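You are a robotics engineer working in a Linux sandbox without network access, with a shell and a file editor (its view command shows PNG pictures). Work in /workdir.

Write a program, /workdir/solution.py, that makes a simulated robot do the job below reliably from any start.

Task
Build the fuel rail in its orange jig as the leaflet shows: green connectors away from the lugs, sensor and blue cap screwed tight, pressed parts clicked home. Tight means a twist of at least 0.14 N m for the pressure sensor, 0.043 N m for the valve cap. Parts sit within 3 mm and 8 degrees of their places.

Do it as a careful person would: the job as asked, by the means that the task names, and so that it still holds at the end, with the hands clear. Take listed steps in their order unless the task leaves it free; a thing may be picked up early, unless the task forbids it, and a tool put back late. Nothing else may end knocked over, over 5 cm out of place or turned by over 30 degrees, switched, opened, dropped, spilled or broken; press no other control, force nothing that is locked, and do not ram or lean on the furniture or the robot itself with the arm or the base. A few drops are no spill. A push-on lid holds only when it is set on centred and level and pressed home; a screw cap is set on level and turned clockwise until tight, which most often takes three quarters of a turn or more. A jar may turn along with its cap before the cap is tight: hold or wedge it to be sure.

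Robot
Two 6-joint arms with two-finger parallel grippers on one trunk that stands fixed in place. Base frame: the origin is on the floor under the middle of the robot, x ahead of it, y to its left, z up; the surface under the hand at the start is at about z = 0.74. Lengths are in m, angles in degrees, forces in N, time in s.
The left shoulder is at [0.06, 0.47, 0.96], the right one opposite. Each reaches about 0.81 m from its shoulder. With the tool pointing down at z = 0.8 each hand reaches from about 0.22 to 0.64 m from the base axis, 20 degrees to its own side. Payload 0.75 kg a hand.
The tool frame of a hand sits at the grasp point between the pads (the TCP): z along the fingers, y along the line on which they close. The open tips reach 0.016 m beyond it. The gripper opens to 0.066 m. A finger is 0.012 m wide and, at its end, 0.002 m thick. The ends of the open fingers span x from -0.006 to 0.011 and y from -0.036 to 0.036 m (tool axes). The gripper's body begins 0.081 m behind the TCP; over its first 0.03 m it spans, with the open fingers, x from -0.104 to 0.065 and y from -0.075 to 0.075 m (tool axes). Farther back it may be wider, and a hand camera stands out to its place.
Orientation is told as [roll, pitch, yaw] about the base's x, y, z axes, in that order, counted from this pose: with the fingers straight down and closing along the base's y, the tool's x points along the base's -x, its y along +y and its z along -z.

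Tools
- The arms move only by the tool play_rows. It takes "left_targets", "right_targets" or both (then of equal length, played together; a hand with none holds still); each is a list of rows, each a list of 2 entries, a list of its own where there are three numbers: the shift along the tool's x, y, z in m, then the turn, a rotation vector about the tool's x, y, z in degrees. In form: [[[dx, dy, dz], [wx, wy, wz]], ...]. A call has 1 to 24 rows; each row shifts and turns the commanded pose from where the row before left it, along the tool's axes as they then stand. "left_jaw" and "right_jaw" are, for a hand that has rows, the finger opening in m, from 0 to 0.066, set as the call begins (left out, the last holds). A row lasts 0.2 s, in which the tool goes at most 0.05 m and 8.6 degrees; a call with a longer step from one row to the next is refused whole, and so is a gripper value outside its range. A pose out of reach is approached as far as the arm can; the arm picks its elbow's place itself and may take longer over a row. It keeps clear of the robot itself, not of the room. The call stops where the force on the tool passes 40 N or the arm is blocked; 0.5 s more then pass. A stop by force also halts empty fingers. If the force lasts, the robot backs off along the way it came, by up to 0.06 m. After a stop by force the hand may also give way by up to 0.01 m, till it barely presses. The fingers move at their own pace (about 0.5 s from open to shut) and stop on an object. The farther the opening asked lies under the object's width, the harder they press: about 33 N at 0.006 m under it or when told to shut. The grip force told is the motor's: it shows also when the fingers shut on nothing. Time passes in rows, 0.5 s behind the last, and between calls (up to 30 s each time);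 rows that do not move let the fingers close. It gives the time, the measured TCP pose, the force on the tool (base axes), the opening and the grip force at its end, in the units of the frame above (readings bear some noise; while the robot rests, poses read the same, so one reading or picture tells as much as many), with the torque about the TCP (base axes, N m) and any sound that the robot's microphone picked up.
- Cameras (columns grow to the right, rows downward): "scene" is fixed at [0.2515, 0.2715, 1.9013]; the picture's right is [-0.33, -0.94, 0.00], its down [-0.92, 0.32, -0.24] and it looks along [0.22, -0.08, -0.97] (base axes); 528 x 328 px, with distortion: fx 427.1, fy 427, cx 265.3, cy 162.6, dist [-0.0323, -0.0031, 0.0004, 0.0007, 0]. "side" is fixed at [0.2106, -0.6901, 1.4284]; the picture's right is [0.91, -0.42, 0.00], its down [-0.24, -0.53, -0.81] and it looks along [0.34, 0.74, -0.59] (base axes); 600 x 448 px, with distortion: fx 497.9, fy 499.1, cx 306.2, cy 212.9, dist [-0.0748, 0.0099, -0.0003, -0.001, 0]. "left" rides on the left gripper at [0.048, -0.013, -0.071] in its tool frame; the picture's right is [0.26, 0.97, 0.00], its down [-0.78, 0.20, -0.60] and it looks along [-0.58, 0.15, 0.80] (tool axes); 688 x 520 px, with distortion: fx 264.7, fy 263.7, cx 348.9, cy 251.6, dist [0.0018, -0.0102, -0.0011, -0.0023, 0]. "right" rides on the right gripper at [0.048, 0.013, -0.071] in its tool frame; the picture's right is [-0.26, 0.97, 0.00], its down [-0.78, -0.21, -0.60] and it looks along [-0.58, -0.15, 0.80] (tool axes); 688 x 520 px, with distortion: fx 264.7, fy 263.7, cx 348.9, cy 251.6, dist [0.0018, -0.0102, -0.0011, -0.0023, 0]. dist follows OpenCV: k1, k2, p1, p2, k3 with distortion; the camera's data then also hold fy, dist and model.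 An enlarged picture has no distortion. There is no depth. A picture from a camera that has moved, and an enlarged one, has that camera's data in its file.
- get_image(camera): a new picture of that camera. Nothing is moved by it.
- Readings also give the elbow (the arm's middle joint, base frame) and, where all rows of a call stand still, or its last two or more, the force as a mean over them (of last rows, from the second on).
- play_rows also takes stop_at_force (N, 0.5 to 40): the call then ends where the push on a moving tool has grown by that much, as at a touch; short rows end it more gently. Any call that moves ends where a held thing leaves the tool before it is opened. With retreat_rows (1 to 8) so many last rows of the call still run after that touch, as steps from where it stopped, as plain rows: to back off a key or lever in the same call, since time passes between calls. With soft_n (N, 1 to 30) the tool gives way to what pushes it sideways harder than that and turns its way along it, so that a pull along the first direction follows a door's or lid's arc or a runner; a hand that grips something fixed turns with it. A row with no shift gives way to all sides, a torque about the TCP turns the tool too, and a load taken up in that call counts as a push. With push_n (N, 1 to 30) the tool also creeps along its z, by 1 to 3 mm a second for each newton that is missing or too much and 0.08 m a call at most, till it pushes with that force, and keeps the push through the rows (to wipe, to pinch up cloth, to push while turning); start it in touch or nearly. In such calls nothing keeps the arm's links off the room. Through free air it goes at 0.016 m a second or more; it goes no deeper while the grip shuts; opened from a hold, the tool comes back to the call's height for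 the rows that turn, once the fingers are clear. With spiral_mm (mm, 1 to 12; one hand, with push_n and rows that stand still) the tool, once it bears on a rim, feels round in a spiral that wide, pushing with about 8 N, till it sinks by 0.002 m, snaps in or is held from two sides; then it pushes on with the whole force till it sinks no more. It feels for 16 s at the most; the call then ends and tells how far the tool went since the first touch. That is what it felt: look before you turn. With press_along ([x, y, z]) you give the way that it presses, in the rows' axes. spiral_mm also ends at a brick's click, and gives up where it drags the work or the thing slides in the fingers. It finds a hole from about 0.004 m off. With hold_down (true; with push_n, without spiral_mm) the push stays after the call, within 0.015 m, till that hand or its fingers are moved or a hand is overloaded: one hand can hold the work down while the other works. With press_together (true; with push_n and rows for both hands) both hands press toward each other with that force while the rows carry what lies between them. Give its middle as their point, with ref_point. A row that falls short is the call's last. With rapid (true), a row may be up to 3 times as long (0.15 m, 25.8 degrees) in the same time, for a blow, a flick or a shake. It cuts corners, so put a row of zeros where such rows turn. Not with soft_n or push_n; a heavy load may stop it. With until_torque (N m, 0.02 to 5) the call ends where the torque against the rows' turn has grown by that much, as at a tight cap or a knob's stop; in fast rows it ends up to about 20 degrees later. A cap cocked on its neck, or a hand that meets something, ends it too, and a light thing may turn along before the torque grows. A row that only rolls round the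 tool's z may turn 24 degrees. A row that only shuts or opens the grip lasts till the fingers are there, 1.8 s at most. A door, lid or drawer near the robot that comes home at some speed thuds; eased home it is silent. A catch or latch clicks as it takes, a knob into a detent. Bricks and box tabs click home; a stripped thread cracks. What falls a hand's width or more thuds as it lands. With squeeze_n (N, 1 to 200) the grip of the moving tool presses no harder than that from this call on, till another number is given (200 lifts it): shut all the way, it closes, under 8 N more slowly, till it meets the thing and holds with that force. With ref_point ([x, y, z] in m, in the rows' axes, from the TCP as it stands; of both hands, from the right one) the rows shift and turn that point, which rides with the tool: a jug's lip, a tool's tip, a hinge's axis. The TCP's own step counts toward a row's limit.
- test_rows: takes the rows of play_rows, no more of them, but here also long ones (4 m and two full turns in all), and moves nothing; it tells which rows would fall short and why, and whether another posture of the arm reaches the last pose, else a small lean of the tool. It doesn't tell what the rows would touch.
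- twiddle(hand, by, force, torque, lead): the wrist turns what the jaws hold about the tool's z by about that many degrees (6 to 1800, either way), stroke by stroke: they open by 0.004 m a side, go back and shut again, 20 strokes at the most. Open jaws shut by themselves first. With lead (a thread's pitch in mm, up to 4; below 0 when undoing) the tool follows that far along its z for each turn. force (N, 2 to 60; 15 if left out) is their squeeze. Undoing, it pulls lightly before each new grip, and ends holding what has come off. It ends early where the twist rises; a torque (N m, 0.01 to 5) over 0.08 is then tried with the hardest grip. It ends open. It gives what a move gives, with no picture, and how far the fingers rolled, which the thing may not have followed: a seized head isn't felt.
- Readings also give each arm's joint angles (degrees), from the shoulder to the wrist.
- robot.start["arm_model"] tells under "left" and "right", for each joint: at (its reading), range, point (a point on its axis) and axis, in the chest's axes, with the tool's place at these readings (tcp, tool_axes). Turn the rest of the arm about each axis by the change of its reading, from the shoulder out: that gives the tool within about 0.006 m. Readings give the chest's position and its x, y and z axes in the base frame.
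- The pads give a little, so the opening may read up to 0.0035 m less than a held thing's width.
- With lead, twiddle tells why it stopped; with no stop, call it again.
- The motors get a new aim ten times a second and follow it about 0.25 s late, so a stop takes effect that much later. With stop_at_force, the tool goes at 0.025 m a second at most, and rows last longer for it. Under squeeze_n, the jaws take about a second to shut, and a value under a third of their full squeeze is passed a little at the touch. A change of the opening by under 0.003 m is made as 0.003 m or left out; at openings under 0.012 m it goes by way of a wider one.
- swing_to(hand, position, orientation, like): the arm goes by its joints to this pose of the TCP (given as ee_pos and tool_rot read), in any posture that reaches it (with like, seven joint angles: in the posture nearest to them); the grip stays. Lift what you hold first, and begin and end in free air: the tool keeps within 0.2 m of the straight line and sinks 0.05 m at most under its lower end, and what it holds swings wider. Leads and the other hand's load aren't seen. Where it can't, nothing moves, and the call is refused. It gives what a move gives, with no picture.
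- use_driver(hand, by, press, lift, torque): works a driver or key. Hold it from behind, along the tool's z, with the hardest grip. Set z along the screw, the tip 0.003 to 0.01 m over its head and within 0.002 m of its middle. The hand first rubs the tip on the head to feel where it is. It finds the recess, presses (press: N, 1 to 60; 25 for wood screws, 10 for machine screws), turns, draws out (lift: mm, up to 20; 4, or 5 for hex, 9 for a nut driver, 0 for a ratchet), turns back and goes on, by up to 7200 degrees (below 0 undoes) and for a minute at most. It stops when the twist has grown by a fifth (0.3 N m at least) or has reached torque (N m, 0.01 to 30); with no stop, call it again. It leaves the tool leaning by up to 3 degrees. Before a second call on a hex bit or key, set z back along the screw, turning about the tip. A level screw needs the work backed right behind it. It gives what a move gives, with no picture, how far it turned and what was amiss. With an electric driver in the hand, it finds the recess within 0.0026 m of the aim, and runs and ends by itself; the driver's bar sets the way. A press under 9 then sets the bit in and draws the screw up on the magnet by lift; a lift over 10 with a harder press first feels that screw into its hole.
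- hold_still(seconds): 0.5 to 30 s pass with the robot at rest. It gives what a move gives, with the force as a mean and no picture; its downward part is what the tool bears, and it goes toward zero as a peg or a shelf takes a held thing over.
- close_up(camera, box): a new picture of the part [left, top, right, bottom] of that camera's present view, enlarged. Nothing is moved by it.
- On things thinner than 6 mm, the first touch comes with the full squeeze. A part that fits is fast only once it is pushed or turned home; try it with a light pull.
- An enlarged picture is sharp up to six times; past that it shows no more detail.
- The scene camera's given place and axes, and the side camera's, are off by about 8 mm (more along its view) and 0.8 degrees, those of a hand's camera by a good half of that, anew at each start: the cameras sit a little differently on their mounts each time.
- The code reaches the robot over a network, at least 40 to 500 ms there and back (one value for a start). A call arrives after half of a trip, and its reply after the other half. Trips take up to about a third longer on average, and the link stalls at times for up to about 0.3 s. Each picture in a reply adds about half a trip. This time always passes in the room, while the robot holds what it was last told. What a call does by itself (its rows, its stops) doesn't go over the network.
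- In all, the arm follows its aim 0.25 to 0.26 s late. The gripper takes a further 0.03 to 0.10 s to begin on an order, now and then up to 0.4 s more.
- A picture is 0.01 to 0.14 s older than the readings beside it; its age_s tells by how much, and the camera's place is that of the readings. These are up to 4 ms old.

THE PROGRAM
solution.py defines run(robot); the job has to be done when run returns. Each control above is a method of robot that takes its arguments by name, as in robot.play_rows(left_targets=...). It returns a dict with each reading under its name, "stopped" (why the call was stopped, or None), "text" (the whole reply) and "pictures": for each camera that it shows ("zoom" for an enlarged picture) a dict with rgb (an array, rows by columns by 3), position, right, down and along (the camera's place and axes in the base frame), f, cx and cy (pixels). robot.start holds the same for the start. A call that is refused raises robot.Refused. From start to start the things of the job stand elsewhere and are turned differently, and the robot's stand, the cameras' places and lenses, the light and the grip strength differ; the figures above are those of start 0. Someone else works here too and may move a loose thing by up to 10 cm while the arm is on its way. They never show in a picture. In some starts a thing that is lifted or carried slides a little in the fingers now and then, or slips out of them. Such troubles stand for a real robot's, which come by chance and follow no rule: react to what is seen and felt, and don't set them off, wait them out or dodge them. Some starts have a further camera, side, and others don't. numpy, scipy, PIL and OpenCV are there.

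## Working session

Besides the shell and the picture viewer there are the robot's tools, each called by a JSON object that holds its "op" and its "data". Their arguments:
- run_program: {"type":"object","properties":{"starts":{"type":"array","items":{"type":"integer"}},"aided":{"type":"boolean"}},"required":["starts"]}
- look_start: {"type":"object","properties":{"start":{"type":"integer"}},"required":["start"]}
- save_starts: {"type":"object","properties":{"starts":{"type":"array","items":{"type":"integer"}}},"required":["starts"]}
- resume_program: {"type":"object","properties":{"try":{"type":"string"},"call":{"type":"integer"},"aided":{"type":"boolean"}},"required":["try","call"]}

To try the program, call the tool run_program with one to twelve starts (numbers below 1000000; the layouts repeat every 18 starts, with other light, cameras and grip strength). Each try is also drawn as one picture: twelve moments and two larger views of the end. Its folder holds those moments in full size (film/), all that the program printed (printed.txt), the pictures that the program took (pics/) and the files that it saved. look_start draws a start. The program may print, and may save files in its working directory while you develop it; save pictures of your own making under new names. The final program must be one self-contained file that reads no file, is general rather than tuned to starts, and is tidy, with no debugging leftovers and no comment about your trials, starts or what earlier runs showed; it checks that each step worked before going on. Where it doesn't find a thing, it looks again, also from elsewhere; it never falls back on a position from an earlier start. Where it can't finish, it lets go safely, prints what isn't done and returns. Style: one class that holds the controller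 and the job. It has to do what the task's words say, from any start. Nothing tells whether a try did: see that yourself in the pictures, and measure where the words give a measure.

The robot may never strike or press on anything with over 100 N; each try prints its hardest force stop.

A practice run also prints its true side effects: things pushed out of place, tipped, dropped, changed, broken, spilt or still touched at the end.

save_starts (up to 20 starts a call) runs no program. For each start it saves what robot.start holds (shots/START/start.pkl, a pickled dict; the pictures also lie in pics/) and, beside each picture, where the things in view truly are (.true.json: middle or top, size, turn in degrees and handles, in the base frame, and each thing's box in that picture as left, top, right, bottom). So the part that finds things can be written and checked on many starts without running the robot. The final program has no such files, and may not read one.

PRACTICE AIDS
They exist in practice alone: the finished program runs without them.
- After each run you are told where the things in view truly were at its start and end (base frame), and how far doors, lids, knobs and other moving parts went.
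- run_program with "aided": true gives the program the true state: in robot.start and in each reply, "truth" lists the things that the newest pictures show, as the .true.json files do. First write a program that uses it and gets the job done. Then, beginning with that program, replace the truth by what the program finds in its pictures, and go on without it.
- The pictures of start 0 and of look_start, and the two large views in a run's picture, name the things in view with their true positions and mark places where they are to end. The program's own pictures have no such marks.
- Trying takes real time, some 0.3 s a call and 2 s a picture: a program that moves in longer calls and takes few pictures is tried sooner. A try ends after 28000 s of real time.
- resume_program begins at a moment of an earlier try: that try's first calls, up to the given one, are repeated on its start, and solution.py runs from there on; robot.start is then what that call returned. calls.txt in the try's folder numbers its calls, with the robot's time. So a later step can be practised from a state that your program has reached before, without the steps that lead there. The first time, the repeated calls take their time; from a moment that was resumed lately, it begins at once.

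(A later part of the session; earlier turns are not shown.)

{"op": "run_program", "data": {"starts": [0,9,12,16,5,10]}}

```text
start 0: the program ran to its end; ended at 1995 s after 889 calls; force stops 1, the hardest at 40 N; side effects: rail ring3 is still touched; picture: runs/039_start0/film.png
truly, at the start (base frame, m): fuel rail middle [0.651, 0.078, 0.769], turned -92.0 degrees; cushion ring middle [0.419, 0.633, 0.745], turned -69.0 degrees; nozzle cap middle [0.299, 0.193, 0.749], turned 174.0 degrees; cushion ring middle [0.304, 0.501, 0.745], turned -59.0 degrees; nozzle cap middle [0.716, 0.389, 0.749], turned -104.0 degrees; cushion ring middle [0.407, 0.381, 0.745], turned 162.0 degrees; nozzle cap middle [0.467, 0.475, 0.749], turned -146.0 degrees; cushion ring middle [0.358, 0.268, 0.745], turned 109.0 degrees; nozzle cap middle [0.678, 0.458, 0.749], turned 116.0 degrees; fuel injector middle [0.4, 0.186, 0.748], turned 147.0 degrees; fuel injector middle [0.495, 0.054, 0.756], turned 116.0 degrees; fuel injector middle [0.597, 0.461, 0.748], turned 35.0 degrees; fuel injector middle [0.419, 0.126, 0.748], turned -84.0 degrees; pressure sensor middle [0.621, -0.342, 0.752], turned -95.0 degrees; pulse damper middle [0.577, 0.14, 0.756], turned -104.0 degrees; mounting bush middle [0.612, -0.294, 0.749], turned -178.0 degrees
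truly, at the end (base frame, m): fuel rail middle [0.518, 0.1, 0.795], turned -90.0 degrees; cushion ring middle [0.505, 0.147, 0.847], turned -59.0 degrees; nozzle cap middle [0.299, 0.193, 0.749], turned 174.0 degrees; cushion ring middle [0.505, 0.054, 0.847], turned 134.0 degrees; nozzle cap middle [0.716, 0.389, 0.749], turned -104.0 degrees; cushion ring middle [0.267, -0.606, 1.001], turned 120.0 degrees; nozzle cap middle [0.467, 0.475, 0.749], turned -146.0 degrees; cushion ring middle [0.505, 0.24, 0.847], turned 125.0 degrees; nozzle cap middle [0.678, 0.458, 0.749], turned 116.0 degrees; fuel injector middle [0.495, 0.147, 0.826], turned -90.0 degrees; fuel injector middle [0.495, 0.24, 0.826], turned -91.0 degrees; fuel injector middle [0.495, 0.054, 0.826], turned -90.0 degrees; fuel injector middle [0.496, -0.039, 0.826], turned -89.0 degrees; pressure sensor middle [0.505, 0.1, 0.808], turned 180.0 degrees; pulse damper middle [0.505, 0.007, 0.801], turned -74.0 degrees; mounting bush middle [0.531, 0.007, 0.779], turned -70.0 degrees
Not done: ring, nozzle cap, nozzle cap, nozzle cap, nozzle cap.

start 9: the program ran to its end; ended at 2149 s after 1148 calls; force stops 0; side effects: none; picture: runs/039_start9/film.png
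truly, at the start (base frame, m): fuel rail middle [0.628, 0.07, 0.769], turned -100.0 degrees; cushion ring middle [0.374, 0.533, 0.745], turned -67.0 degrees; nozzle cap middle [0.329, 0.337, 0.749], turned -116.0 degrees; cushion ring middle [0.758, 0.55, 0.745], turned -1.0 degrees; nozzle cap middle [0.305, 0.3, 0.749], turned 164.0 degrees; cushion ring middle [0.68, 0.597, 0.745], turned -180.0 degrees; nozzle cap middle [0.326, 0.412, 0.749], turned 170.0 degrees; cushion ring middle [0.34, 0.16, 0.745], turned 161.0 degrees; nozzle cap middle [0.413, 0.34, 0.749], turned 99.0 degrees; fuel injector middle [0.683, 0.338, 0.748], turned -60.0 degrees; fuel injector middle [0.488, 0.155, 0.756], turned 73.0 degrees; fuel injector middle [0.713, 0.477, 0.748], turned -40.0 degrees; fuel injector middle [0.296, 0.46, 0.748], turned 165.0 degrees; pressure sensor middle [0.522, -0.029, 0.76], turned 95.0 degrees; pulse damper middle [0.603, -0.147, 0.756], turned -161.0 degrees; mounting bush middle [0.708, -0.196, 0.749], turned 57.0 degrees
truly, at the end (base frame, m): fuel rail middle [0.518, 0.101, 0.795], turned -90.0 degrees; cushion ring middle [0.505, 0.147, 0.847], turned -73.0 degrees; nozzle cap middle [0.329, 0.337, 0.749], turned -116.0 degrees; cushion ring middle [0.503, 0.055, 0.865], turned -120.0 degrees; nozzle cap middle [0.305, 0.3, 0.749], turned 164.0 degrees; cushion ring middle [0.505, 0.054, 0.847], turned 130.0 degrees; nozzle cap middle [0.326, 0.412, 0.749], turned 170.0 degrees; cushion ring middle [0.505, 0.24, 0.847], turned -165.0 degrees; nozzle cap middle [0.413, 0.34, 0.749], turned 99.0 degrees; fuel injector middle [0.495, 0.054, 0.826], turned -90.0 degrees; fuel injector middle [0.495, 0.24, 0.826], turned -90.0 degrees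; fuel injector middle [0.495, -0.039, 0.826], turned -90.0 degrees; fuel injector middle [0.495, 0.147, 0.826], turned -90.0 degrees; pressure sensor middle [0.505, 0.101, 0.808], turned -180.0 degrees; pulse damper middle [0.505, 0.008, 0.801], turned -101.0 degrees; mounting bush middle [0.531, 0.008, 0.779], turned -156.0 degrees
Not done: ring, ring, nozzle cap, nozzle cap, nozzle cap, nozzle cap.

start 12: the program ran to its end; ended at 1887 s after 838 calls; force stops 0; side effects: none; picture: runs/039_start12/film.png
truly, at the start (base frame, m): fuel rail middle [0.604, -0.041, 0.769], turned -89.0 degrees; cushion ring middle [0.587, 0.258, 0.745], turned 170.0 degrees; nozzle cap middle [0.452, 0.23, 0.749], turned -80.0 degrees; cushion ring middle [0.69, 0.294, 0.745], turned 36.0 degrees; nozzle cap middle [0.553, 0.092, 0.749], turned -19.0 degrees; cushion ring middle [0.403, 0.02, 0.745], turned 127.0 degrees; nozzle cap middle [0.651, 0.192, 0.749], turned -110.0 degrees; cushion ring middle [0.257, 0.033, 0.745], turned -80.0 degrees; nozzle cap middle [0.321, 0.355, 0.749], turned 42.0 degrees; fuel injector middle [0.454, 0.31, 0.748], turned -120.0 degrees; fuel injector middle [0.377, 0.211, 0.749], turned 146.0 degrees; fuel injector middle [0.538, 0.046, 0.748], turned 169.0 degrees; fuel injector middle [0.46, 0.127, 0.753], turned 80.0 degrees; pressure sensor middle [0.498, -0.134, 0.76], turned 26.0 degrees; pulse damper middle [0.418, -0.461, 0.756], turned -67.0 degrees; mounting bush middle [0.588, -0.446, 0.749], turned 79.0 degrees
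truly, at the end (base frame, m): fuel rail middle [0.468, -0.1, 0.795], turned -90.0 degrees; cushion ring middle [0.587, 0.258, 0.745], turned 170.0 degrees; nozzle cap middle [0.452, 0.23, 0.749], turned -80.0 degrees; cushion ring middle [0.69, 0.294, 0.745], turned 36.0 degrees; nozzle cap middle [0.553, 0.092, 0.749], turned -19.0 degrees; cushion ring middle [0.403, 0.02, 0.745], turned 127.0 degrees; nozzle cap middle [0.651, 0.192, 0.749], turned -110.0 degrees; cushion ring middle [0.257, 0.033, 0.745], turned -80.0 degrees; nozzle cap middle [0.321, 0.355, 0.749], turned 42.0 degrees; fuel injector middle [0.454, 0.31, 0.748], turned -120.0 degrees; fuel injector middle [0.377, 0.211, 0.749], turned 146.0 degrees; fuel injector middle [0.538, 0.046, 0.748], turned 169.0 degrees; fuel injector middle [0.46, 0.128, 0.752], turned 88.0 degrees; pressure sensor middle [0.455, -0.1, 0.808], turned 94.0 degrees; pulse damper middle [0.455, -0.193, 0.801], turned -40.0 degrees; mounting bush middle [0.546, -0.319, 0.751], turned 11.0 degrees
Not done: bush, injector, injector, injector, injector, ring, ring, ring, ring, nozzle cap, nozzle cap, nozzle cap, nozzle cap.

start 16: the program ran to its end; ended at 531 s after 318 calls; force stops 0; side effects: none; picture: runs/039_start16/film.png
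truly, at the start (base frame, m): fuel rail middle [0.608, -0.188, 0.769], turned -88.0 degrees; cushion ring middle [0.669, 0.199, 0.745], turned -151.0 degrees; nozzle cap middle [0.551, 0.028, 0.749], turned -4.0 degrees; cushion ring middle [0.375, 0.163, 0.745], turned 105.0 degrees; nozzle cap middle [0.288, 0.213, 0.749], turned 156.0 degrees; cushion ring middle [0.53, -0.104, 0.745], turned 89.0 degrees; nozzle cap middle [0.433, 0.033, 0.749], turned 139.0 degrees; cushion ring middle [0.437, 0.173, 0.745], turned -125.0 degrees; nozzle cap middle [0.408, -0.033, 0.749], turned 18.0 degrees; fuel injector middle [0.688, 0.107, 0.748], turned -15.0 degrees; fuel injector middle [0.613, 0.154, 0.748], turned 103.0 degrees; fuel injector middle [0.496, -0.23, 0.756], turned -80.0 degrees; fuel injector middle [0.356, -0.143, 0.748], turned -178.0 degrees; pressure sensor middle [0.572, -0.556, 0.752], turned -16.0 degrees; pulse damper middle [0.631, -0.576, 0.756], turned 58.0 degrees; mounting bush middle [0.554, -0.443, 0.749], turned -11.0 degrees
truly, at the end (base frame, m): fuel rail middle [0.468, -0.2, 0.795], turned -90.0 degrees; cushion ring middle [0.669, 0.199, 0.745], turned -151.0 degrees; nozzle cap middle [0.551, 0.028, 0.749], turned -4.0 degrees; cushion ring middle [0.375, 0.163, 0.745], turned 105.0 degrees; nozzle cap middle [0.288, 0.213, 0.749], turned 156.0 degrees; cushion ring middle [0.53, -0.104, 0.745], turned 89.0 degrees; nozzle cap middle [0.433, 0.033, 0.749], turned 139.0 degrees; cushion ring middle [0.437, 0.173, 0.745], turned -125.0 degrees; nozzle cap middle [0.408, -0.033, 0.749], turned 18.0 degrees; fuel injector middle [0.688, 0.107, 0.748], turned -15.0 degrees; fuel injector middle [0.613, 0.154, 0.748], turned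 103.0 degrees; fuel injector middle [0.269, 0.001, 0.748], turned -74.0 degrees; fuel injector middle [0.356, -0.143, 0.748], turned -178.0 degrees; pressure sensor middle [0.572, -0.556, 0.752], turned -16.0 degrees; pulse damper middle [0.566, -0.627, 0.754], turned 66.0 degrees; mounting bush middle [0.554, -0.443, 0.749], turned -11.0 degrees
Not done: damper, valve cap, sensor, bush, bush, injector, injector, injector, injector, ring, ring, ring, ring, nozzle cap, nozzle cap, nozzle cap, nozzle cap.

start 5: the program ran to its end; ended at 1226 s after 655 calls; force stops 0; side effects: none; picture: runs/039_start5/film.png
truly, at the start (base frame, m): fuel rail middle [0.66, 0.145, 0.769], turned -89.0 degrees; cushion ring middle [0.346, 0.194, 0.745], turned 117.0 degrees; nozzle cap middle [0.36, 0.453, 0.749], turned 93.0 degrees; cushion ring middle [0.284, 0.483, 0.745], turned 124.0 degrees; nozzle cap middle [0.427, 0.256, 0.749], turned -19.0 degrees; cushion ring middle [0.574, 0.038, 0.745], turned 4.0 degrees; nozzle cap middle [0.602, 0.254, 0.749], turned -172.0 degrees; cushion ring middle [0.378, 0.522, 0.745], turned 110.0 degrees; nozzle cap middle [0.525, 0.34, 0.749], turned -120.0 degrees; fuel injector middle [0.615, 0.446, 0.748], turned 127.0 degrees; fuel injector middle [0.613, 0.497, 0.748], turned -67.0 degrees; fuel injector middle [0.701, 0.545, 0.748], turned -60.0 degrees; fuel injector middle [0.699, 0.404, 0.751], turned 28.0 degrees; pressure sensor middle [0.41, 0.036, 0.752], turned -100.0 degrees; pulse damper middle [0.553, -0.059, 0.764], turned 43.0 degrees; mounting bush middle [0.421, -0.111, 0.749], turned 61.0 degrees
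truly, at the end (base frame, m): fuel rail middle [0.518, 0.1, 0.795], turned -90.0 degrees; cushion ring middle [0.346, 0.194, 0.745], turned 117.0 degrees; nozzle cap middle [0.36, 0.453, 0.749], turned 93.0 degrees; cushion ring middle [0.284, 0.483, 0.745], turned 124.0 degrees; nozzle cap middle [0.427, 0.256, 0.749], turned -19.0 degrees; cushion ring middle [0.353, -0.079, 0.745], turned -25.0 degrees; nozzle cap middle [0.602, 0.254, 0.749], turned -172.0 degrees; cushion ring middle [0.378, 0.522, 0.745], turned 110.0 degrees; nozzle cap middle [0.525, 0.34, 0.749], turned -120.0 degrees; fuel injector middle [0.615, 0.446, 0.748], turned 127.0 degrees; fuel injector middle [0.613, 0.497, 0.748], turned -67.0 degrees; fuel injector middle [0.701, 0.545, 0.748], turned -60.0 degrees; fuel injector middle [0.699, 0.404, 0.751], turned 28.0 degrees; pressure sensor middle [0.505, 0.1, 0.808], turned -164.0 degrees; pulse damper middle [0.505, 0.007, 0.801], turned 88.0 degrees; mounting bush middle [0.531, 0.01, 0.782], turned -142.0 degrees
Not done: bush, injector, injector, injector, injector, ring, ring, ring, ring, nozzle cap, nozzle cap, nozzle cap, nozzle cap.

start 10: the program ran to its end; ended at 2164 s after 1075 calls; force stops 0; side effects: none; picture: runs/039_start10/film.png
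truly, at the start (base frame, m): fuel rail middle [0.653, -0.173, 0.769], turned 91.0 degrees; cushion ring middle [0.504, 0.037, 0.745], turned -158.0 degrees; nozzle cap middle [0.623, 0.048, 0.749], turned 44.0 degrees; cushion ring middle [0.353, 0.131, 0.745], turned -41.0 degrees; nozzle cap middle [0.547, 0.052, 0.749], turned 83.0 degrees; cushion ring middle [0.488, 0.156, 0.745], turned -31.0 degrees; nozzle cap middle [0.604, 0.207, 0.749], turned 102.0 degrees; cushion ring middle [0.562, 0.175, 0.745], turned -149.0 degrees; nozzle cap middle [0.51, 0.2, 0.749], turned 151.0 degrees; fuel injector middle [0.721, 0.273, 0.748], turned 28.0 degrees; fuel injector middle [0.474, -0.139, 0.756], turned -150.0 degrees; fuel injector middle [0.406, -0.001, 0.748], turned -52.0 degrees; fuel injector middle [0.324, 0.137, 0.753], turned 123.0 degrees; pressure sensor middle [0.513, -0.329, 0.76], turned 81.0 degrees; pulse damper middle [0.52, -0.262, 0.764], turned -66.0 degrees; mounting bush middle [0.607, -0.331, 0.749], turned 97.0 degrees
truly, at the end (base frame, m): fuel rail middle [0.518, -0.2, 0.795], turned -90.0 degrees; cushion ring middle [0.505, -0.34, 0.847], turned -82.0 degrees; nozzle cap middle [0.505, -0.34, 0.861], turned 0.0 degrees; cushion ring middle [0.505, -0.061, 0.847], turned -60.0 degrees; nozzle cap middle [0.504, -0.247, 0.861], turned 67.0 degrees; cushion ring middle [0.504, -0.154, 0.847], turned -64.0 degrees; nozzle cap middle [0.504, -0.154, 0.861], turned 7.0 degrees; cushion ring middle [0.505, -0.247, 0.847], turned 153.0 degrees; nozzle cap middle [0.505, -0.061, 0.861], turned 119.0 degrees; fuel injector middle [0.495, -0.34, 0.826], turned -90.0 degrees; fuel injector middle [0.495, -0.061, 0.826], turned -90.0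 degrees; fuel injector middle [0.495, -0.247, 0.826], turned -90.0 degrees; fuel injector middle [0.495, -0.154, 0.826], turned -91.0 degrees; pressure sensor middle [0.505, -0.2, 0.808], turned -45.0 degrees; pulse damper middle [0.505, -0.293, 0.801], turned -37.0 degrees; mounting bush middle [0.531, -0.107, 0.779], turned 56.0 degrees
The fuel rail is built.
```

```bash
cd /workdir && wc -l runs/039_start*/log.txt && cat runs/039_start16/log.txt | cut -c1-220 | tail -150
```

```text
   368 runs/039_start0/log.txt
   419 runs/039_start10/log.txt
   320 runs/039_start12/log.txt
   139 runs/039_start16/log.txt
   161 runs/039_start5/log.txt
   428 runs/039_start9/log.txt
  1835 total
#10 t=11 cpu=1 camera left 0.86 [ 1.45 -0.9  -8.53] [ 0.21 -0.34  0.16]
#39 t=66 cpu=3 camera right 0.86 [ 4.3  -6.02  2.31] [ 0.42 -0.18 -0.  ]
#58 t=108 cpu=5 survey None 2000.0
#108 t=171 cpu=8 views 32
#108 t=171 cpu=43 surveyed; missing [] rss 478 105
#108 t=171 cpu=43 checkpoint survey
#108 t=171 cpu=43 STEP rail [0. 0.]
#108 t=171 cpu=49 SET ASIDE injector
#108 t=171 cpu=49 take injector [13.3 77.9 16.6] tilt 89
#110 t=205 cpu=49   follow injector f0110_1.jpg merit 0.72 [-0.4  0.7 -0.2] [ 0.4 -0.5 -0.3]
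#113 t=210 cpu=49   close_on right w 16.7 end 1 lean -100 open 15.6 [-1.1 -1. ] q [27. 57. 55.  6. 78. 15.]
#116 t=219 cpu=53   follow injector f0116_2.jpg merit 0.73 [-0.3 -0.9  0.1] [ 0.   0.4 -1.4]
#120 t=224 cpu=53 put down True [-221.7 -151.8    8.6]
#120 t=224 cpu=57 take rail [-11.2 139.6   0.1] tilt 0
#122 t=231 cpu=57   follow rail f0122_3.jpg merit 0.73 [-0.3  0.3  0.2] [0.  0.1 0. ]
#125 t=236 cpu=57   close_on right w 22.0 end 0 lean 20 open 20.9 [1.4 0.8] q [28. 50. 68. -2. 42. 14.]
#127 t=243 cpu=57   tuck from [56.4 49.5 61.  -2.3 48.1 12.6] load 10.17 to (array([ 54.,  49.,  80., -35., 102., 135.]), 'load 8.18 roll 44', array([ 34.8, -81.8,  87.3]))
#129 t=252 cpu=58   tuck from [ 54.1  49.4  79.4 -35.  101.9 134.6] load 8.18 to (array([ 51.,  28.,  96., -17.,  62., 118.]), 'load 7.49 roll 1', array([-28.3, -85. ,  96.8]))
#130 t=256 cpu=58   relieved [ 51.2  28.4  96.  -16.9  61.8 117.6] load 7.53
#132 t=261 cpu=58   follow rail f0132_4.jpg merit 0.68 [ 0.8 -0.2 -0.3] [-1.5 -0.7 -2.9]
#134 t=262 cpu=58   follow rail f0134_5.jpg merit 0.71 [ 0.1  0.1 -0.1] [ 0. -0. -0.]
#147 t=278 cpu=58   push right at [ 0.2  0.6 14.1] 3:10.5 3:9.0 3:8.1 5:6.0 5:5.0 5:2.0 5:0.3 5:0.2 7:0.3 9:0.2 no click [-0.1  0.3  0.4] open 20.7 q [ 36.  27. 107. -11.  25.  29.]
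#150 t=280 cpu=59   follow jig f0150_6.jpg merit 0.77 [-0.2  0.2 -0. ] [-0. -0.  0.]
#150 t=280 cpu=59   follow rail f0150_7.jpg merit 0.68 [-0.1  0.2 -0.1] [ 0.3  0.  -0. ]
#150 t=280 cpu=59   inspect (array([-0.1,  0.3,  0.1]), array([ 0.3, -0. ]))
#150 t=280 cpu=59 checkpoint rail DONE
#150 t=280 cpu=59 STEP inlet cap [179.   0.]
#150 t=280 cpu=62 take inlet cap [ 382.5 -146.4    0.2] tilt 0
#152 t=288 cpu=62   follow inlet cap f0152_8.jpg merit 0.85 [-0.   0.3  0. ] [ 0. -0.  0.]
#155 t=293 cpu=62   close_on right w 14.9 end 0 lean 0 open 13.1 [-0.2 -2. ] q [-26.  17. 137.   4.  26. -26.]
#158 t=299 cpu=63   follow inlet cap f0158_9.jpg merit 0.85 [ 0.   0.1 -0. ] [ 0.5  0.  -0. ]
#158 t=299 cpu=63   follow rail f0158_10.jpg merit 0.71 [-0.3  1.2  0.4] [ 0.3  0.  -0.1]
   #168 play_rows: heard: snap
#169 t=312 cpu=63   push right at [-0.3  0.9 17.2] 3:14.0 3:12.5 3:9.6 3:7.2 3:3.5 3:1.9 3:1.8 5:0.6 CLICK [ 0.5 -0.3  0.8] open 13.1 q [ 11.  23. 105.   4.  52.  11.]
#172 t=314 cpu=63   follow rail f0172_11.jpg merit 0.73 [-0.   0.5  0.3] [0.1 0.  0. ]
#172 t=314 cpu=63   follow inlet cap f0172_12.jpg merit 0.78 [0.  0.1 1. ] [-0.   0.1  0.3]
#172 t=314 cpu=63   inspect (array([-0. ,  0.1,  1. ]), array([0.1, 0. ]))
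#172 t=314 cpu=63 checkpoint inlet cap DONE
#172 t=314 cpu=63 STEP damper [93.  0.]
#172 t=314 cpu=66 take damper [375.7 175.7  -0.1] tilt 0
#174 t=322 cpu=66   follow damper f0174_13.jpg merit 0.08 [ 0.9 -6.3  0. ] [0. 0. 0.]
#174 t=322 cpu=66 LOST damper
#174 t=322 cpu=66 survey [375.74 175.74   0.  ] 80.0
#180 t=327 cpu=66 views 4
#180 t=327 cpu=69 surveyed; missing [] rss 478 141
#180 t=327 cpu=69 take damper [436.8  97.9  11.5] tilt 75
#182 t=335 cpu=69   follow damper f0182_14.jpg merit 0.21 [-0.1 -0.1  0.1] [-1.1 -1.   0.5]
#182 t=335 cpu=69 LOST damper
#182 t=335 cpu=69 survey [427.52 110.24   0.  ] 80.0
#188 t=340 cpu=69 views 4
#188 t=340 cpu=72 surveyed; missing [] rss 478 130
#188 t=340 cpu=72 SHOVE damper [424.7 344.1  16.6] room inf
#194 t=357 cpu=73 LOST damper
#194 t=357 cpu=73 survey [418.42 341.36   0.  ] 80.0
#200 t=361 cpu=73 views 4
#200 t=361 cpu=75 surveyed; missing [] rss 478 138
#200 t=361 cpu=75 shoved (array([298.7, 154.2,  14.2]), 'room 1.5')
#200 t=361 cpu=75 take damper [298.7 154.2  14.2] tilt 89
#202 t=366 cpu=75   follow damper f0202_15.jpg merit 0.25 [-10.8  -3.6  -0.4] [ 1.4 -0.2 -4.3]
#202 t=366 cpu=75 LOST damper
#202 t=366 cpu=75 survey [301.81 169.93   0.  ] 80.0
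#208 t=371 cpu=75 views 4
#208 t=371 cpu=78 surveyed; missing [] rss 478 130
#208 t=371 cpu=79 take damper [422.9 113.1   0.1] tilt 0
#210 t=377 cpu=79   follow damper f0210_16.jpg merit 0.33 [ 1.1 -1.9 -0. ] [-0.  -0.   0.7]
#210 t=377 cpu=79 LOST damper
#210 t=377 cpu=79 survey [422.89 113.07   0.  ] 80.0
#216 t=382 cpu=80 views 4
#216 t=382 cpu=82 surveyed; missing [] rss 478 141
#216 t=382 cpu=83 take damper [422.8 112.7  -0. ] tilt 0
#218 t=387 cpu=83   follow damper f0218_17.jpg merit 0.36 [ 1.2 -1.  -0.1] [-0.  -0.  -1.5]
#218 t=387 cpu=83 LOST damper
#218 t=387 cpu=83 survey [422.72 112.74   0.  ] 80.0
#224 t=392 cpu=83 views 4
#224 t=392 cpu=86 surveyed; missing [] rss 478 130
#224 t=392 cpu=86 take damper [430.2  98.7  17. ] tilt 96
#226 t=398 cpu=87   follow damper f0226_18.jpg merit 0.29 [ 4.8 -2.3  0.8] [-6.7 -4.6 -6. ]
#226 t=398 cpu=87 LOST damper
#226 t=398 cpu=87 survey [422.01 112.33   0.  ] 80.0
#232 t=403 cpu=87 views 4
#232 t=403 cpu=90 surveyed; missing [] rss 478 141
#232 t=403 cpu=90 take damper [425.2 110.4   0.4] tilt 0
#234 t=408 cpu=90   follow damper f0234_19.jpg merit 0.33 [-1.2  0.9 -0.1] [-0.  -0.   0.7]
#234 t=408 cpu=90 LOST damper
#234 t=408 cpu=90 survey [425.19 110.42   0.  ] 80.0
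#240 t=413 cpu=91 views 4
#240 t=413 cpu=93 surveyed; missing [] rss 478 130
#240 t=413 cpu=93 take damper [423.9 113.7   0.2] tilt 0
#242 t=418 cpu=93   follow damper f0242_20.jpg merit 0.28 [-0.1 -1.6 -0.1] [-0.   0.1  0.6]
#242 t=418 cpu=93 LOST damper
#242 t=418 cpu=93 survey [423.81 113.61   0.  ] 80.0
#248 t=423 cpu=94 views 4
#248 t=423 cpu=97 surveyed; missing ['damper'] rss 478 141
#248 t=423 cpu=97 survey [423.81 113.61   0.  ] 180.0
#257 t=433 cpu=97 views 6
#257 t=433 cpu=103 surveyed; missing [] rss 478 141
#257 t=433 cpu=103 take damper [423.5 113.1   0.1] tilt 0
#259 t=443 cpu=104   follow damper f0259_21.jpg merit 0.25 [ 0.3 -0.1 -0.1] [ 0. -0.  0.]
#259 t=443 cpu=104 LOST damper
#259 t=443 cpu=104 survey [423.39 113.05   0.  ] 80.0
#265 t=448 cpu=104 views 4
#265 t=448 cpu=107 surveyed; missing [] rss 478 130
#265 t=448 cpu=107 take damper [437.5  95.5  17.7] tilt 88
#267 t=453 cpu=107   follow damper f0267_22.jpg merit 0.32 [-0.4  0.2 -0.1] [-5.4 -3.7 -2.2]
#267 t=453 cpu=107 LOST damper
#267 t=453 cpu=107 survey [428.2  108.54   0.  ] 80.0
#273 t=458 cpu=108 views 4
#273 t=458 cpu=110 surveyed; missing [] rss 478 141
#273 t=458 cpu=110 SHOVE damper [286.4 -24.5  10.5] room inf
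#279 t=479 cpu=116 LOST damper
#279 t=479 cpu=116 survey [286.72 -62.5    0.  ] 80.0
#285 t=484 cpu=116 views 4
#285 t=484 cpu=121 surveyed; missing [] rss 478 130
#285 t=484 cpu=121 shoved (array([421.6, 111.5,   0.3]), 'room 0.0')
#285 t=484 cpu=121 take damper [421.6 111.5   0.3] tilt 0
#287 t=492 cpu=122   follow damper f0287_23.jpg merit 0.29 [ 1.5 -0.7  0. ] [-0.   0.  -0.1]
#287 t=492 cpu=122 LOST damper
#287 t=492 cpu=122 survey [421.6  111.52   0.  ] 80.0
#293 t=496 cpu=122 views 4
#293 t=496 cpu=126 surveyed; missing [] rss 478 141
#293 t=496 cpu=126 take damper [422.7 114.4   0.3] tilt 0
#295 t=502 cpu=126   follow damper f0295_24.jpg merit 0.33 [ 0.7 -3.3 -0. ] [ 0.  -0.  -0.4]
#295 t=502 cpu=126 LOST damper
#295 t=502 cpu=126 survey [422.7  114.39   0.  ] 80.0
#301 t=507 cpu=127 views 4
#301 t=507 cpu=128 surveyed; missing [] rss 478 130
#301 t=507 cpu=129 take damper [424.1 113.7   0.2] tilt 0
#303 t=512 cpu=129   follow damper f0303_25.jpg merit 0.32 [-0.4 -2.3 -0. ] [ 0.   0.  -0.4]
#303 t=512 cpu=129 LOST damper
#303 t=512 cpu=129 survey [424.1  113.69   0.  ] 80.0
#309 t=516 cpu=130 views 4
#309 t=516 cpu=131 surveyed; missing [] rss 478 141
#309 t=516 cpu=132 take damper [424.1 114.    0.3] tilt 0
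#311 t=520 cpu=132   follow damper f0311_26.jpg merit 0.28 [ 0.1 -0.5  0.1] [ 0.   0.1 -0. ]
#311 t=520 cpu=132 LOST damper
#311 t=520 cpu=132 survey [424.08 113.93   0.  ] 80.0
#317 t=525 cpu=132 views 4
#317 t=525 cpu=136 surveyed; missing [] rss 478 130
#317 t=525 cpu=136 checkpoint damper FAILED
```

```bash
cd /workdir && cat src/g_handle.py
```

```text
    # ------------------------------------------------------------ choosing grasps

    def effort(self, arm, poses, spans, part):
        """How awkward and how tight tool poses are, with the fingers shut and open as far as their spans tell."""
        lean, (q, usable) = np.pi - slant(poses), self.joints(arm, poses)
        usable &= lean < 52 * DEG
        stretched = (shoulder_load(q, part.weight) > SHOULDER_LIFTS) * (1 + np.maximum(q[:, 1] / DEG - 48, 0) ** 2 / 25)
        cost, spans = np.where(usable, 2 * lean + strain(q) + stretched, np.inf), np.broadcast_to(spans, (len(q), 2))
        for shut, wide in np.unique(spans[usable], axis=0):
            rows = (spans == (shut, wide)).all(1)
            for opening in (wide, shut):
                rows &= np.isfinite(cost)
                room = self.headroom(poses[rows], fingers(opening), 1, part)
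                cost[rows] += np.where(room < -1.5, np.inf, (room < 0.8) * (3 - room))
            rows &= np.isfinite(cost)
            for margin, price in ((3, 1.5), (6, 0.4)):
                cost[rows] += price * (self.headroom(poses[rows], fingers(wide), margin, part) < 0.8)
            room = self.headroom(poses[rows], HAND_SKIN, 6, part)
            cost[rows] += np.where(room < 2, np.inf, np.maximum(25 - room, 0) / 25 + np.maximum(8 - room, 0))
        return cost

    def delivery_effort(self, arm, poses):
        """The effort of taking what the arm holds to these tool poses."""
        cost = self.effort(arm, poses, grasps_of(arm.held.kind).spans[arm.held.grasp], arm.held)
        return np.where(arm.pinned & (self.joints(arm, poses)[0][:, 1] < arm.q[1]), np.inf, cost)

    @staticmethod
    def askew(kind, leans):
        """The drawback of fitting a part whose axis leans against the hand's; leaning one way, it hides its seat."""
        awry = leans / DEG - 3
        return 0.0 if kind == 'rail' else np.where(abs(awry - 5) < 35, (awry / np.where(awry > 0, 12, 9)) ** 2, np.inf)

    @staticmethod
    def over_a_stroke(kind, costs):
        """From the efforts at each spin, the worst in the quarter turn that a screwed part has to make from there."""
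        return np.max([np.roll(costs, k, -1) for k in range(7)], axis=0) if kind in PITCHES else costs

    def fitting_efforts(self, part, seat):
        """For each arm and grasp, the effort of fitting the part with it."""
        grasps = grasps_of(part.kind)
        drawbacks = np.where(grasps.ends == TOP, grasps.drawbacks + self.askew(part.kind, grasps.leans), np.inf)
        costs, rows = np.array([drawbacks, drawbacks]), np.isfinite(drawbacks)
        for arm, cost in zip(self.arms, costs):
            cost[rows] += self.effort(arm, seat @ inverse(grasps.poses[rows]), grasps.spans[rows], part)
            if part.kind not in KEYED:
                spun = self.over_a_stroke(part.kind, cost.reshape(-1, len(SPINS)))
                cost[:] = np.repeat(spun.min(1), len(SPINS))
        return costs

    def picking_efforts(self, part, pose, fitting, detour=SETTING):
        """For each arm and grasp, the effort of picking the part up at a pose and of all that has to follow."""
        grasps, costs = grasps_of(part.kind), []
        poses, stands = pose @ inverse(grasps.poses), (part.kind not in LYING) & (abs(grasps.leans) < 41 * DEG)
        for arm, own, other in zip(self.arms, fitting, fitting[::-1]):
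            handing = np.where((grasps.ends == FOOT) & (abs(grasps.leans) > 55 * DEG), HANDING + other.min(), np.inf)
            setting = detour + np.where(stands | (part.kind == 'rail'), 0, HANDING) + fitting.min()
            onward = np.min([own, handing, setting], axis=0)
            costs.append(self.effort(arm, poses, grasps.spans, part) + grasps.drawbacks + onward)
        return np.array(costs)

    def plan_meeting(self, giver, fitting):
        """The other arm's best grasp on what the giver holds, its effort, and where the giver should hold it out."""
        part, taker, best = giver.held, self.other(giver), Record(cost=np.inf)
        grasps, costs = grasps_of(part.kind), fitting[self.arms.index(taker)].copy()
        takes, rows = part.in_hand @ inverse(grasps.poses), np.argsort(costs)[:150]
        for opening in np.unique(grasps.openings[rows]):
            same = rows[grasps.openings[rows] == opening]
            points = np.vstack([fingers(opening), fingers(opening - 9), HAND_SKIN[::2]])
            points = points @ np.swapaxes(takes[same, :3, :3], 1, 2) + takes[same, None, :3, 3]
            gaps = distance_from(hand_hulls(giver.opening + 3), points).min(1)
            costs[same] += np.where(gaps > 1.5, 4 / np.maximum(gaps, 1.5), np.inf)
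        spots = carried(self.base, self.rng.uniform((290, -90, 80), (460, 90, 190), (4000, 3)) + (0, 0, TABLE_HEIGHT))
        poses = shift(*spots.T) @ hand_turns(self.rng, 4000, 80)
        for grasp in rows[np.argsort(costs[rows])[:8]]:
            cost, hands = costs[grasp] + spots[:, 2] / 150, ((giver, poses), (taker, poses @ takes[grasp]))
            for arm, options in hands:
                q, usable = self.joints(arm, options)
                cost = cost + np.where(usable, strain(q) + 0.3 * (np.pi - slant(options)) ** 4, np.inf)
            for k in np.argsort(cost)[:20]:
                if cost[k] < best.cost and all(self.headroom(options[k], self.riders(arm), 30) > 25
                                               for arm, options in hands):
                    best = Record(cost=cost[k], grasp=grasp, pose=poses[k], fitting=costs[grasp])
        return best

    def rests_for(self, part):
        """The turns in which a held part is best set down: steady, with the fingers side by side over the table."""
        tilts = (0,) if part.kind in ('rail', 'ring') else (0, 90, 180)
        spins = {'rail': 360, 'injector': 180, 'sensor': 60}.get(part.kind, 15)
        rests = np.array([turn('y', tilt * DEG) @ turn('z', spin * DEG) for tilt in tilts
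                          for spin in range(0, 360, spins)])
        rests[:, 2, 3] = 0.3 - (part.drawing.corners @ rests[:, 2, :3].T).min(0)
        hands = rests @ inverse(part.in_hand)
        tips = (fingers(grasps_of(part.kind).openings[part.grasp]) @ hands[:, 2, :3].T + hands[:, 2, 3]).min(0)
        drops = np.maximum(1.5 - tips, 0)
        awry = abs(hands[:, 2, 1]) + drops / 8 + 9 * (np.pi - slant(hands) > 52 * DEG) + \
            (part.kind in LYING) * abs(rests[:, 2, 2])
        return (shift(z=drops) @ rests)[awry < awry.min() + 0.1]

    def plan_setting(self, arm, fitting):
        """A free place on the table for what the arm holds, from which it is best taken further."""
        part, rests, count = arm.held, self.rests_for(arm.held), 40000
        spots = np.c_[self.rng.uniform(240, 700, count), self.rng.normal(0, 260, count), np.zeros(count)]
        poses = shift(*(carried(self.base, spots) * (1, 1, 0)).T) @ turn('z', self.rng.uniform(0, 2 * np.pi, count)) @ \
            rests[self.rng.integers(len(rests), size=count)]
        q, free = self.joints(arm, poses @ inverse(part.in_hand))
        free &= (strain(q) < 4) & (q[:, 1] > (arm.q[1] if arm.pinned else -np.pi))
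        with self.as_built(self.steps[:self.last_step(part)]):
            for point in part.drawing.skin[::3]:
                spots = poses[free, :3, :3] @ point + poses[free, :3, 3]
                free[free] = (self.heights(spots, 12 if part.kind == 'rail' else 22) == 0) & self.on_bench(spots, 15)
            poses, swings = poses[free][:2000], abs(q - arm.q).max(1)[free][:2000]
            costs = self.delivery_effort(arm, poses @ inverse(part.in_hand)) / 2 + swings
            rows = []
            for taker in self.arms:
                beyond = np.maximum(np.linalg.norm(poses[:, :2, 3] - self.shoulder(taker)[:2], axis=1) - 500, 0)
                order = np.argsort(costs + beyond / 30 + self.rng.uniform(0, 1.2, len(costs)))
                rows += [k for k in order[:20] if np.isfinite(costs[k])]
            rows.sort(key=lambda k: costs[k] + self.picking_efforts(part, poses[k], fitting, 3 * SETTING).min())
        return next((pose for pose in poses[rows] if self.overloaded(arm, arm.q) or
                     self.route(arm, shift(z=20) @ pose @ inverse(part.in_hand))[1] < 8), None)

    # ------------------------------------------------------------ handling

    def slipped(self, arm):
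        """Whether the fingers have shut on nothing where they should hold a part."""
        return arm.held is not None and arm.opening < grasps_of(arm.held.kind).widths[arm.held.grasp] - 6

    def standoff(self, arm, pose, part):
        """A pose back along the tool's axis, with room for the hand, from which the camera sees the work."""
        poses = pose @ shift(z=-np.arange(50, 130, 10))
        return poses[np.argmax(self.headroom(poses, self.riders(arm), 5, part) > 6)]

    def close_on(self, arm, part, grasp, pose):
        """Comes in along the tool's axis and shuts the fingers on a part; gives its pose in the hand, if it is there."""
        grasps = grasps_of(part.kind)
        arm.jaw, planned = grasps.openings[grasp], grasps.poses[grasp]
        goal = pose @ inverse(planned)
        near = goal @ shift(z=-30)
        if self.drive(arm, self.straight(arm, self.pose(arm), near, 20) + self.straight(arm, near, goal, 6), True):
            spot = carried(inverse(planned), (PAD_X, 0, BITES[0][0]))
            miss = carried(inverse(self.pose(arm)) @ pose, spot) - carried(planned, spot)
            self.grip(arm, 0.0, squeeze_n=SQUEEZES.get(part.kind, 200))
            if -6 < arm.opening - grasps.widths[grasp] < 2.5:
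                return shift(*miss * (1, 0, 1)) @ planned
        self.grip(arm, grasps.openings[grasp])
        self.move(arm, self.pose(arm) @ shift(z=-40), 12)
        return None

    def let_go(self, arm, back=40):
        """Opens the fingers and draws them back along their axis."""
        part, arm.held, arm.pinned = arm.held, None, False
        self.grip(arm, max(grasps_of(part.kind).openings[part.grasp], arm.jaw))
        self.move(arm, self.pose(arm) @ shift(z=-back), 12)

    def take(self, part, fitting):
        """Grips a part with the grasp that suits what follows, after a close look at it; gives the arm that has it."""
        grasps, arm = grasps_of(part.kind), None
        for _ in range(4):
            costs, poses = self.picking_efforts(part, part.pose, fitting), part.pose @ inverse(grasps.poses)
            if arm:
                swings = np.arccos(np.clip(((poses[:, :3, :3] * self.pose(arm)[:3, :3]).sum((1, 2)) - 1) / 2, -1, 1))
                costs += 0.7
                costs[self.arms.index(arm)] += np.minimum(swings, 0.7) - 0.7
            index, grasp = np.unravel_index(costs.argmin(), costs.shape)
            if np.isinf(costs.min()):
                return None
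            if arm is self.arms[index] and swings[grasp] < 0.7:
                break
            arm = self.arms[index]
            arm.jaw = min(grasps.openings[grasp] + 20, OPEN)
            self.travel(arm, self.standoff(arm, poses[grasp], part))
            if not self.examine(arm, part):
                self.look_for(part)
                return None
        in_hand = self.close_on(arm, part, grasp, part.pose)
        if in_hand is None:
            return None
        arm.held, part.in_hand, part.grasp, part.pose = part, in_hand, grasp, None
        return arm

    def pick(self, part, fitting):
        """Takes a part and lifts it, after making room at it if need be; gives the arm that has it."""
        for bearable in (8, 12, 16):
            if part.pose is not None and self.room_at(part) > bearable + 20 * (part.kind == 'rail'):
                self.free(part)
        arm = None if part.pose is None else self.take(part, fitting)
        if arm:
            self.move(arm, shift(z=30) @ self.pose(arm), 8)
        return arm

    def still_holds(self, arm):
        """Tells whether the part is still in the hand; one that has slipped out is looked for."""
        if self.slipped(arm):
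            part = arm.held
            part.pose = self.pose(arm) @ part.in_hand
            self.let_go(arm)
            self.look_for(part)
        return arm.held is not None

    def put_down(self, arm, fitting):
        """Sets the held part on a free place of the table; tells whether there was one."""
        part = arm.held
        for _ in range(3):
            pose, before = self.plan_setting(arm, fitting), part.in_hand
            if pose is None or not self.travel(arm, shift(z=20) @ pose @ inverse(before)):
                return pose is not None
            seen = self.examine_held(arm, self.picture(arm, self.framing(part, self.pose(arm) @ before, 12), 3))
            if not apart(before, part.in_hand, 10, 8):
                break
        self.move(arm, pose @ inverse(part.in_hand), 4, True)
        part.pose = shift(z=0.3 - carried(pose, part.drawing.corners)[:, 2].min()) @ pose
        self.let_go(arm)
        if not seen:
            self.look_for(part)
        return True

    def hand_over(self, giver, meeting):
        """The giver holds the part out by its foot, and the other hand takes it by its top."""
        part, taker = giver.held, self.other(giver)
        grasps = grasps_of(part.kind)
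        if not self.travel(giver, meeting.pose):
            return
        pose = self.pose(giver) @ part.in_hand
        goal, taker.jaw = pose @ inverse(grasps.poses[meeting.grasp]), min(grasps.openings[meeting.grasp] + 20, OPEN)
        self.travel(taker, goal @ shift(z=-130), alone=False)
        self.move(taker, goal @ shift(z=-50), 30)
        view, in_hand = self.picture(taker, self.framing(part, pose, 12), 3), None
        fit = self.follow_held(view, part, self.pose(giver), 1.0, [(fingertip_drawing(giver.opening), self.pose(giver))])
        if fit.merit > LIKELY and apart(pose, fit.pose, 10, 12):
            part.in_hand = inverse(self.pose(giver)) @ fit.pose
        elif fit.merit > LIKELY:
            in_hand = self.close_on(taker, part, meeting.grasp, fit.pose)
        if in_hand is None:
            self.move(taker, goal @ shift(z=-130), 30)
            return
        self.let_go(giver, 110)
        taker.held, part.in_hand, part.grasp = part, in_hand, meeting.grasp
```

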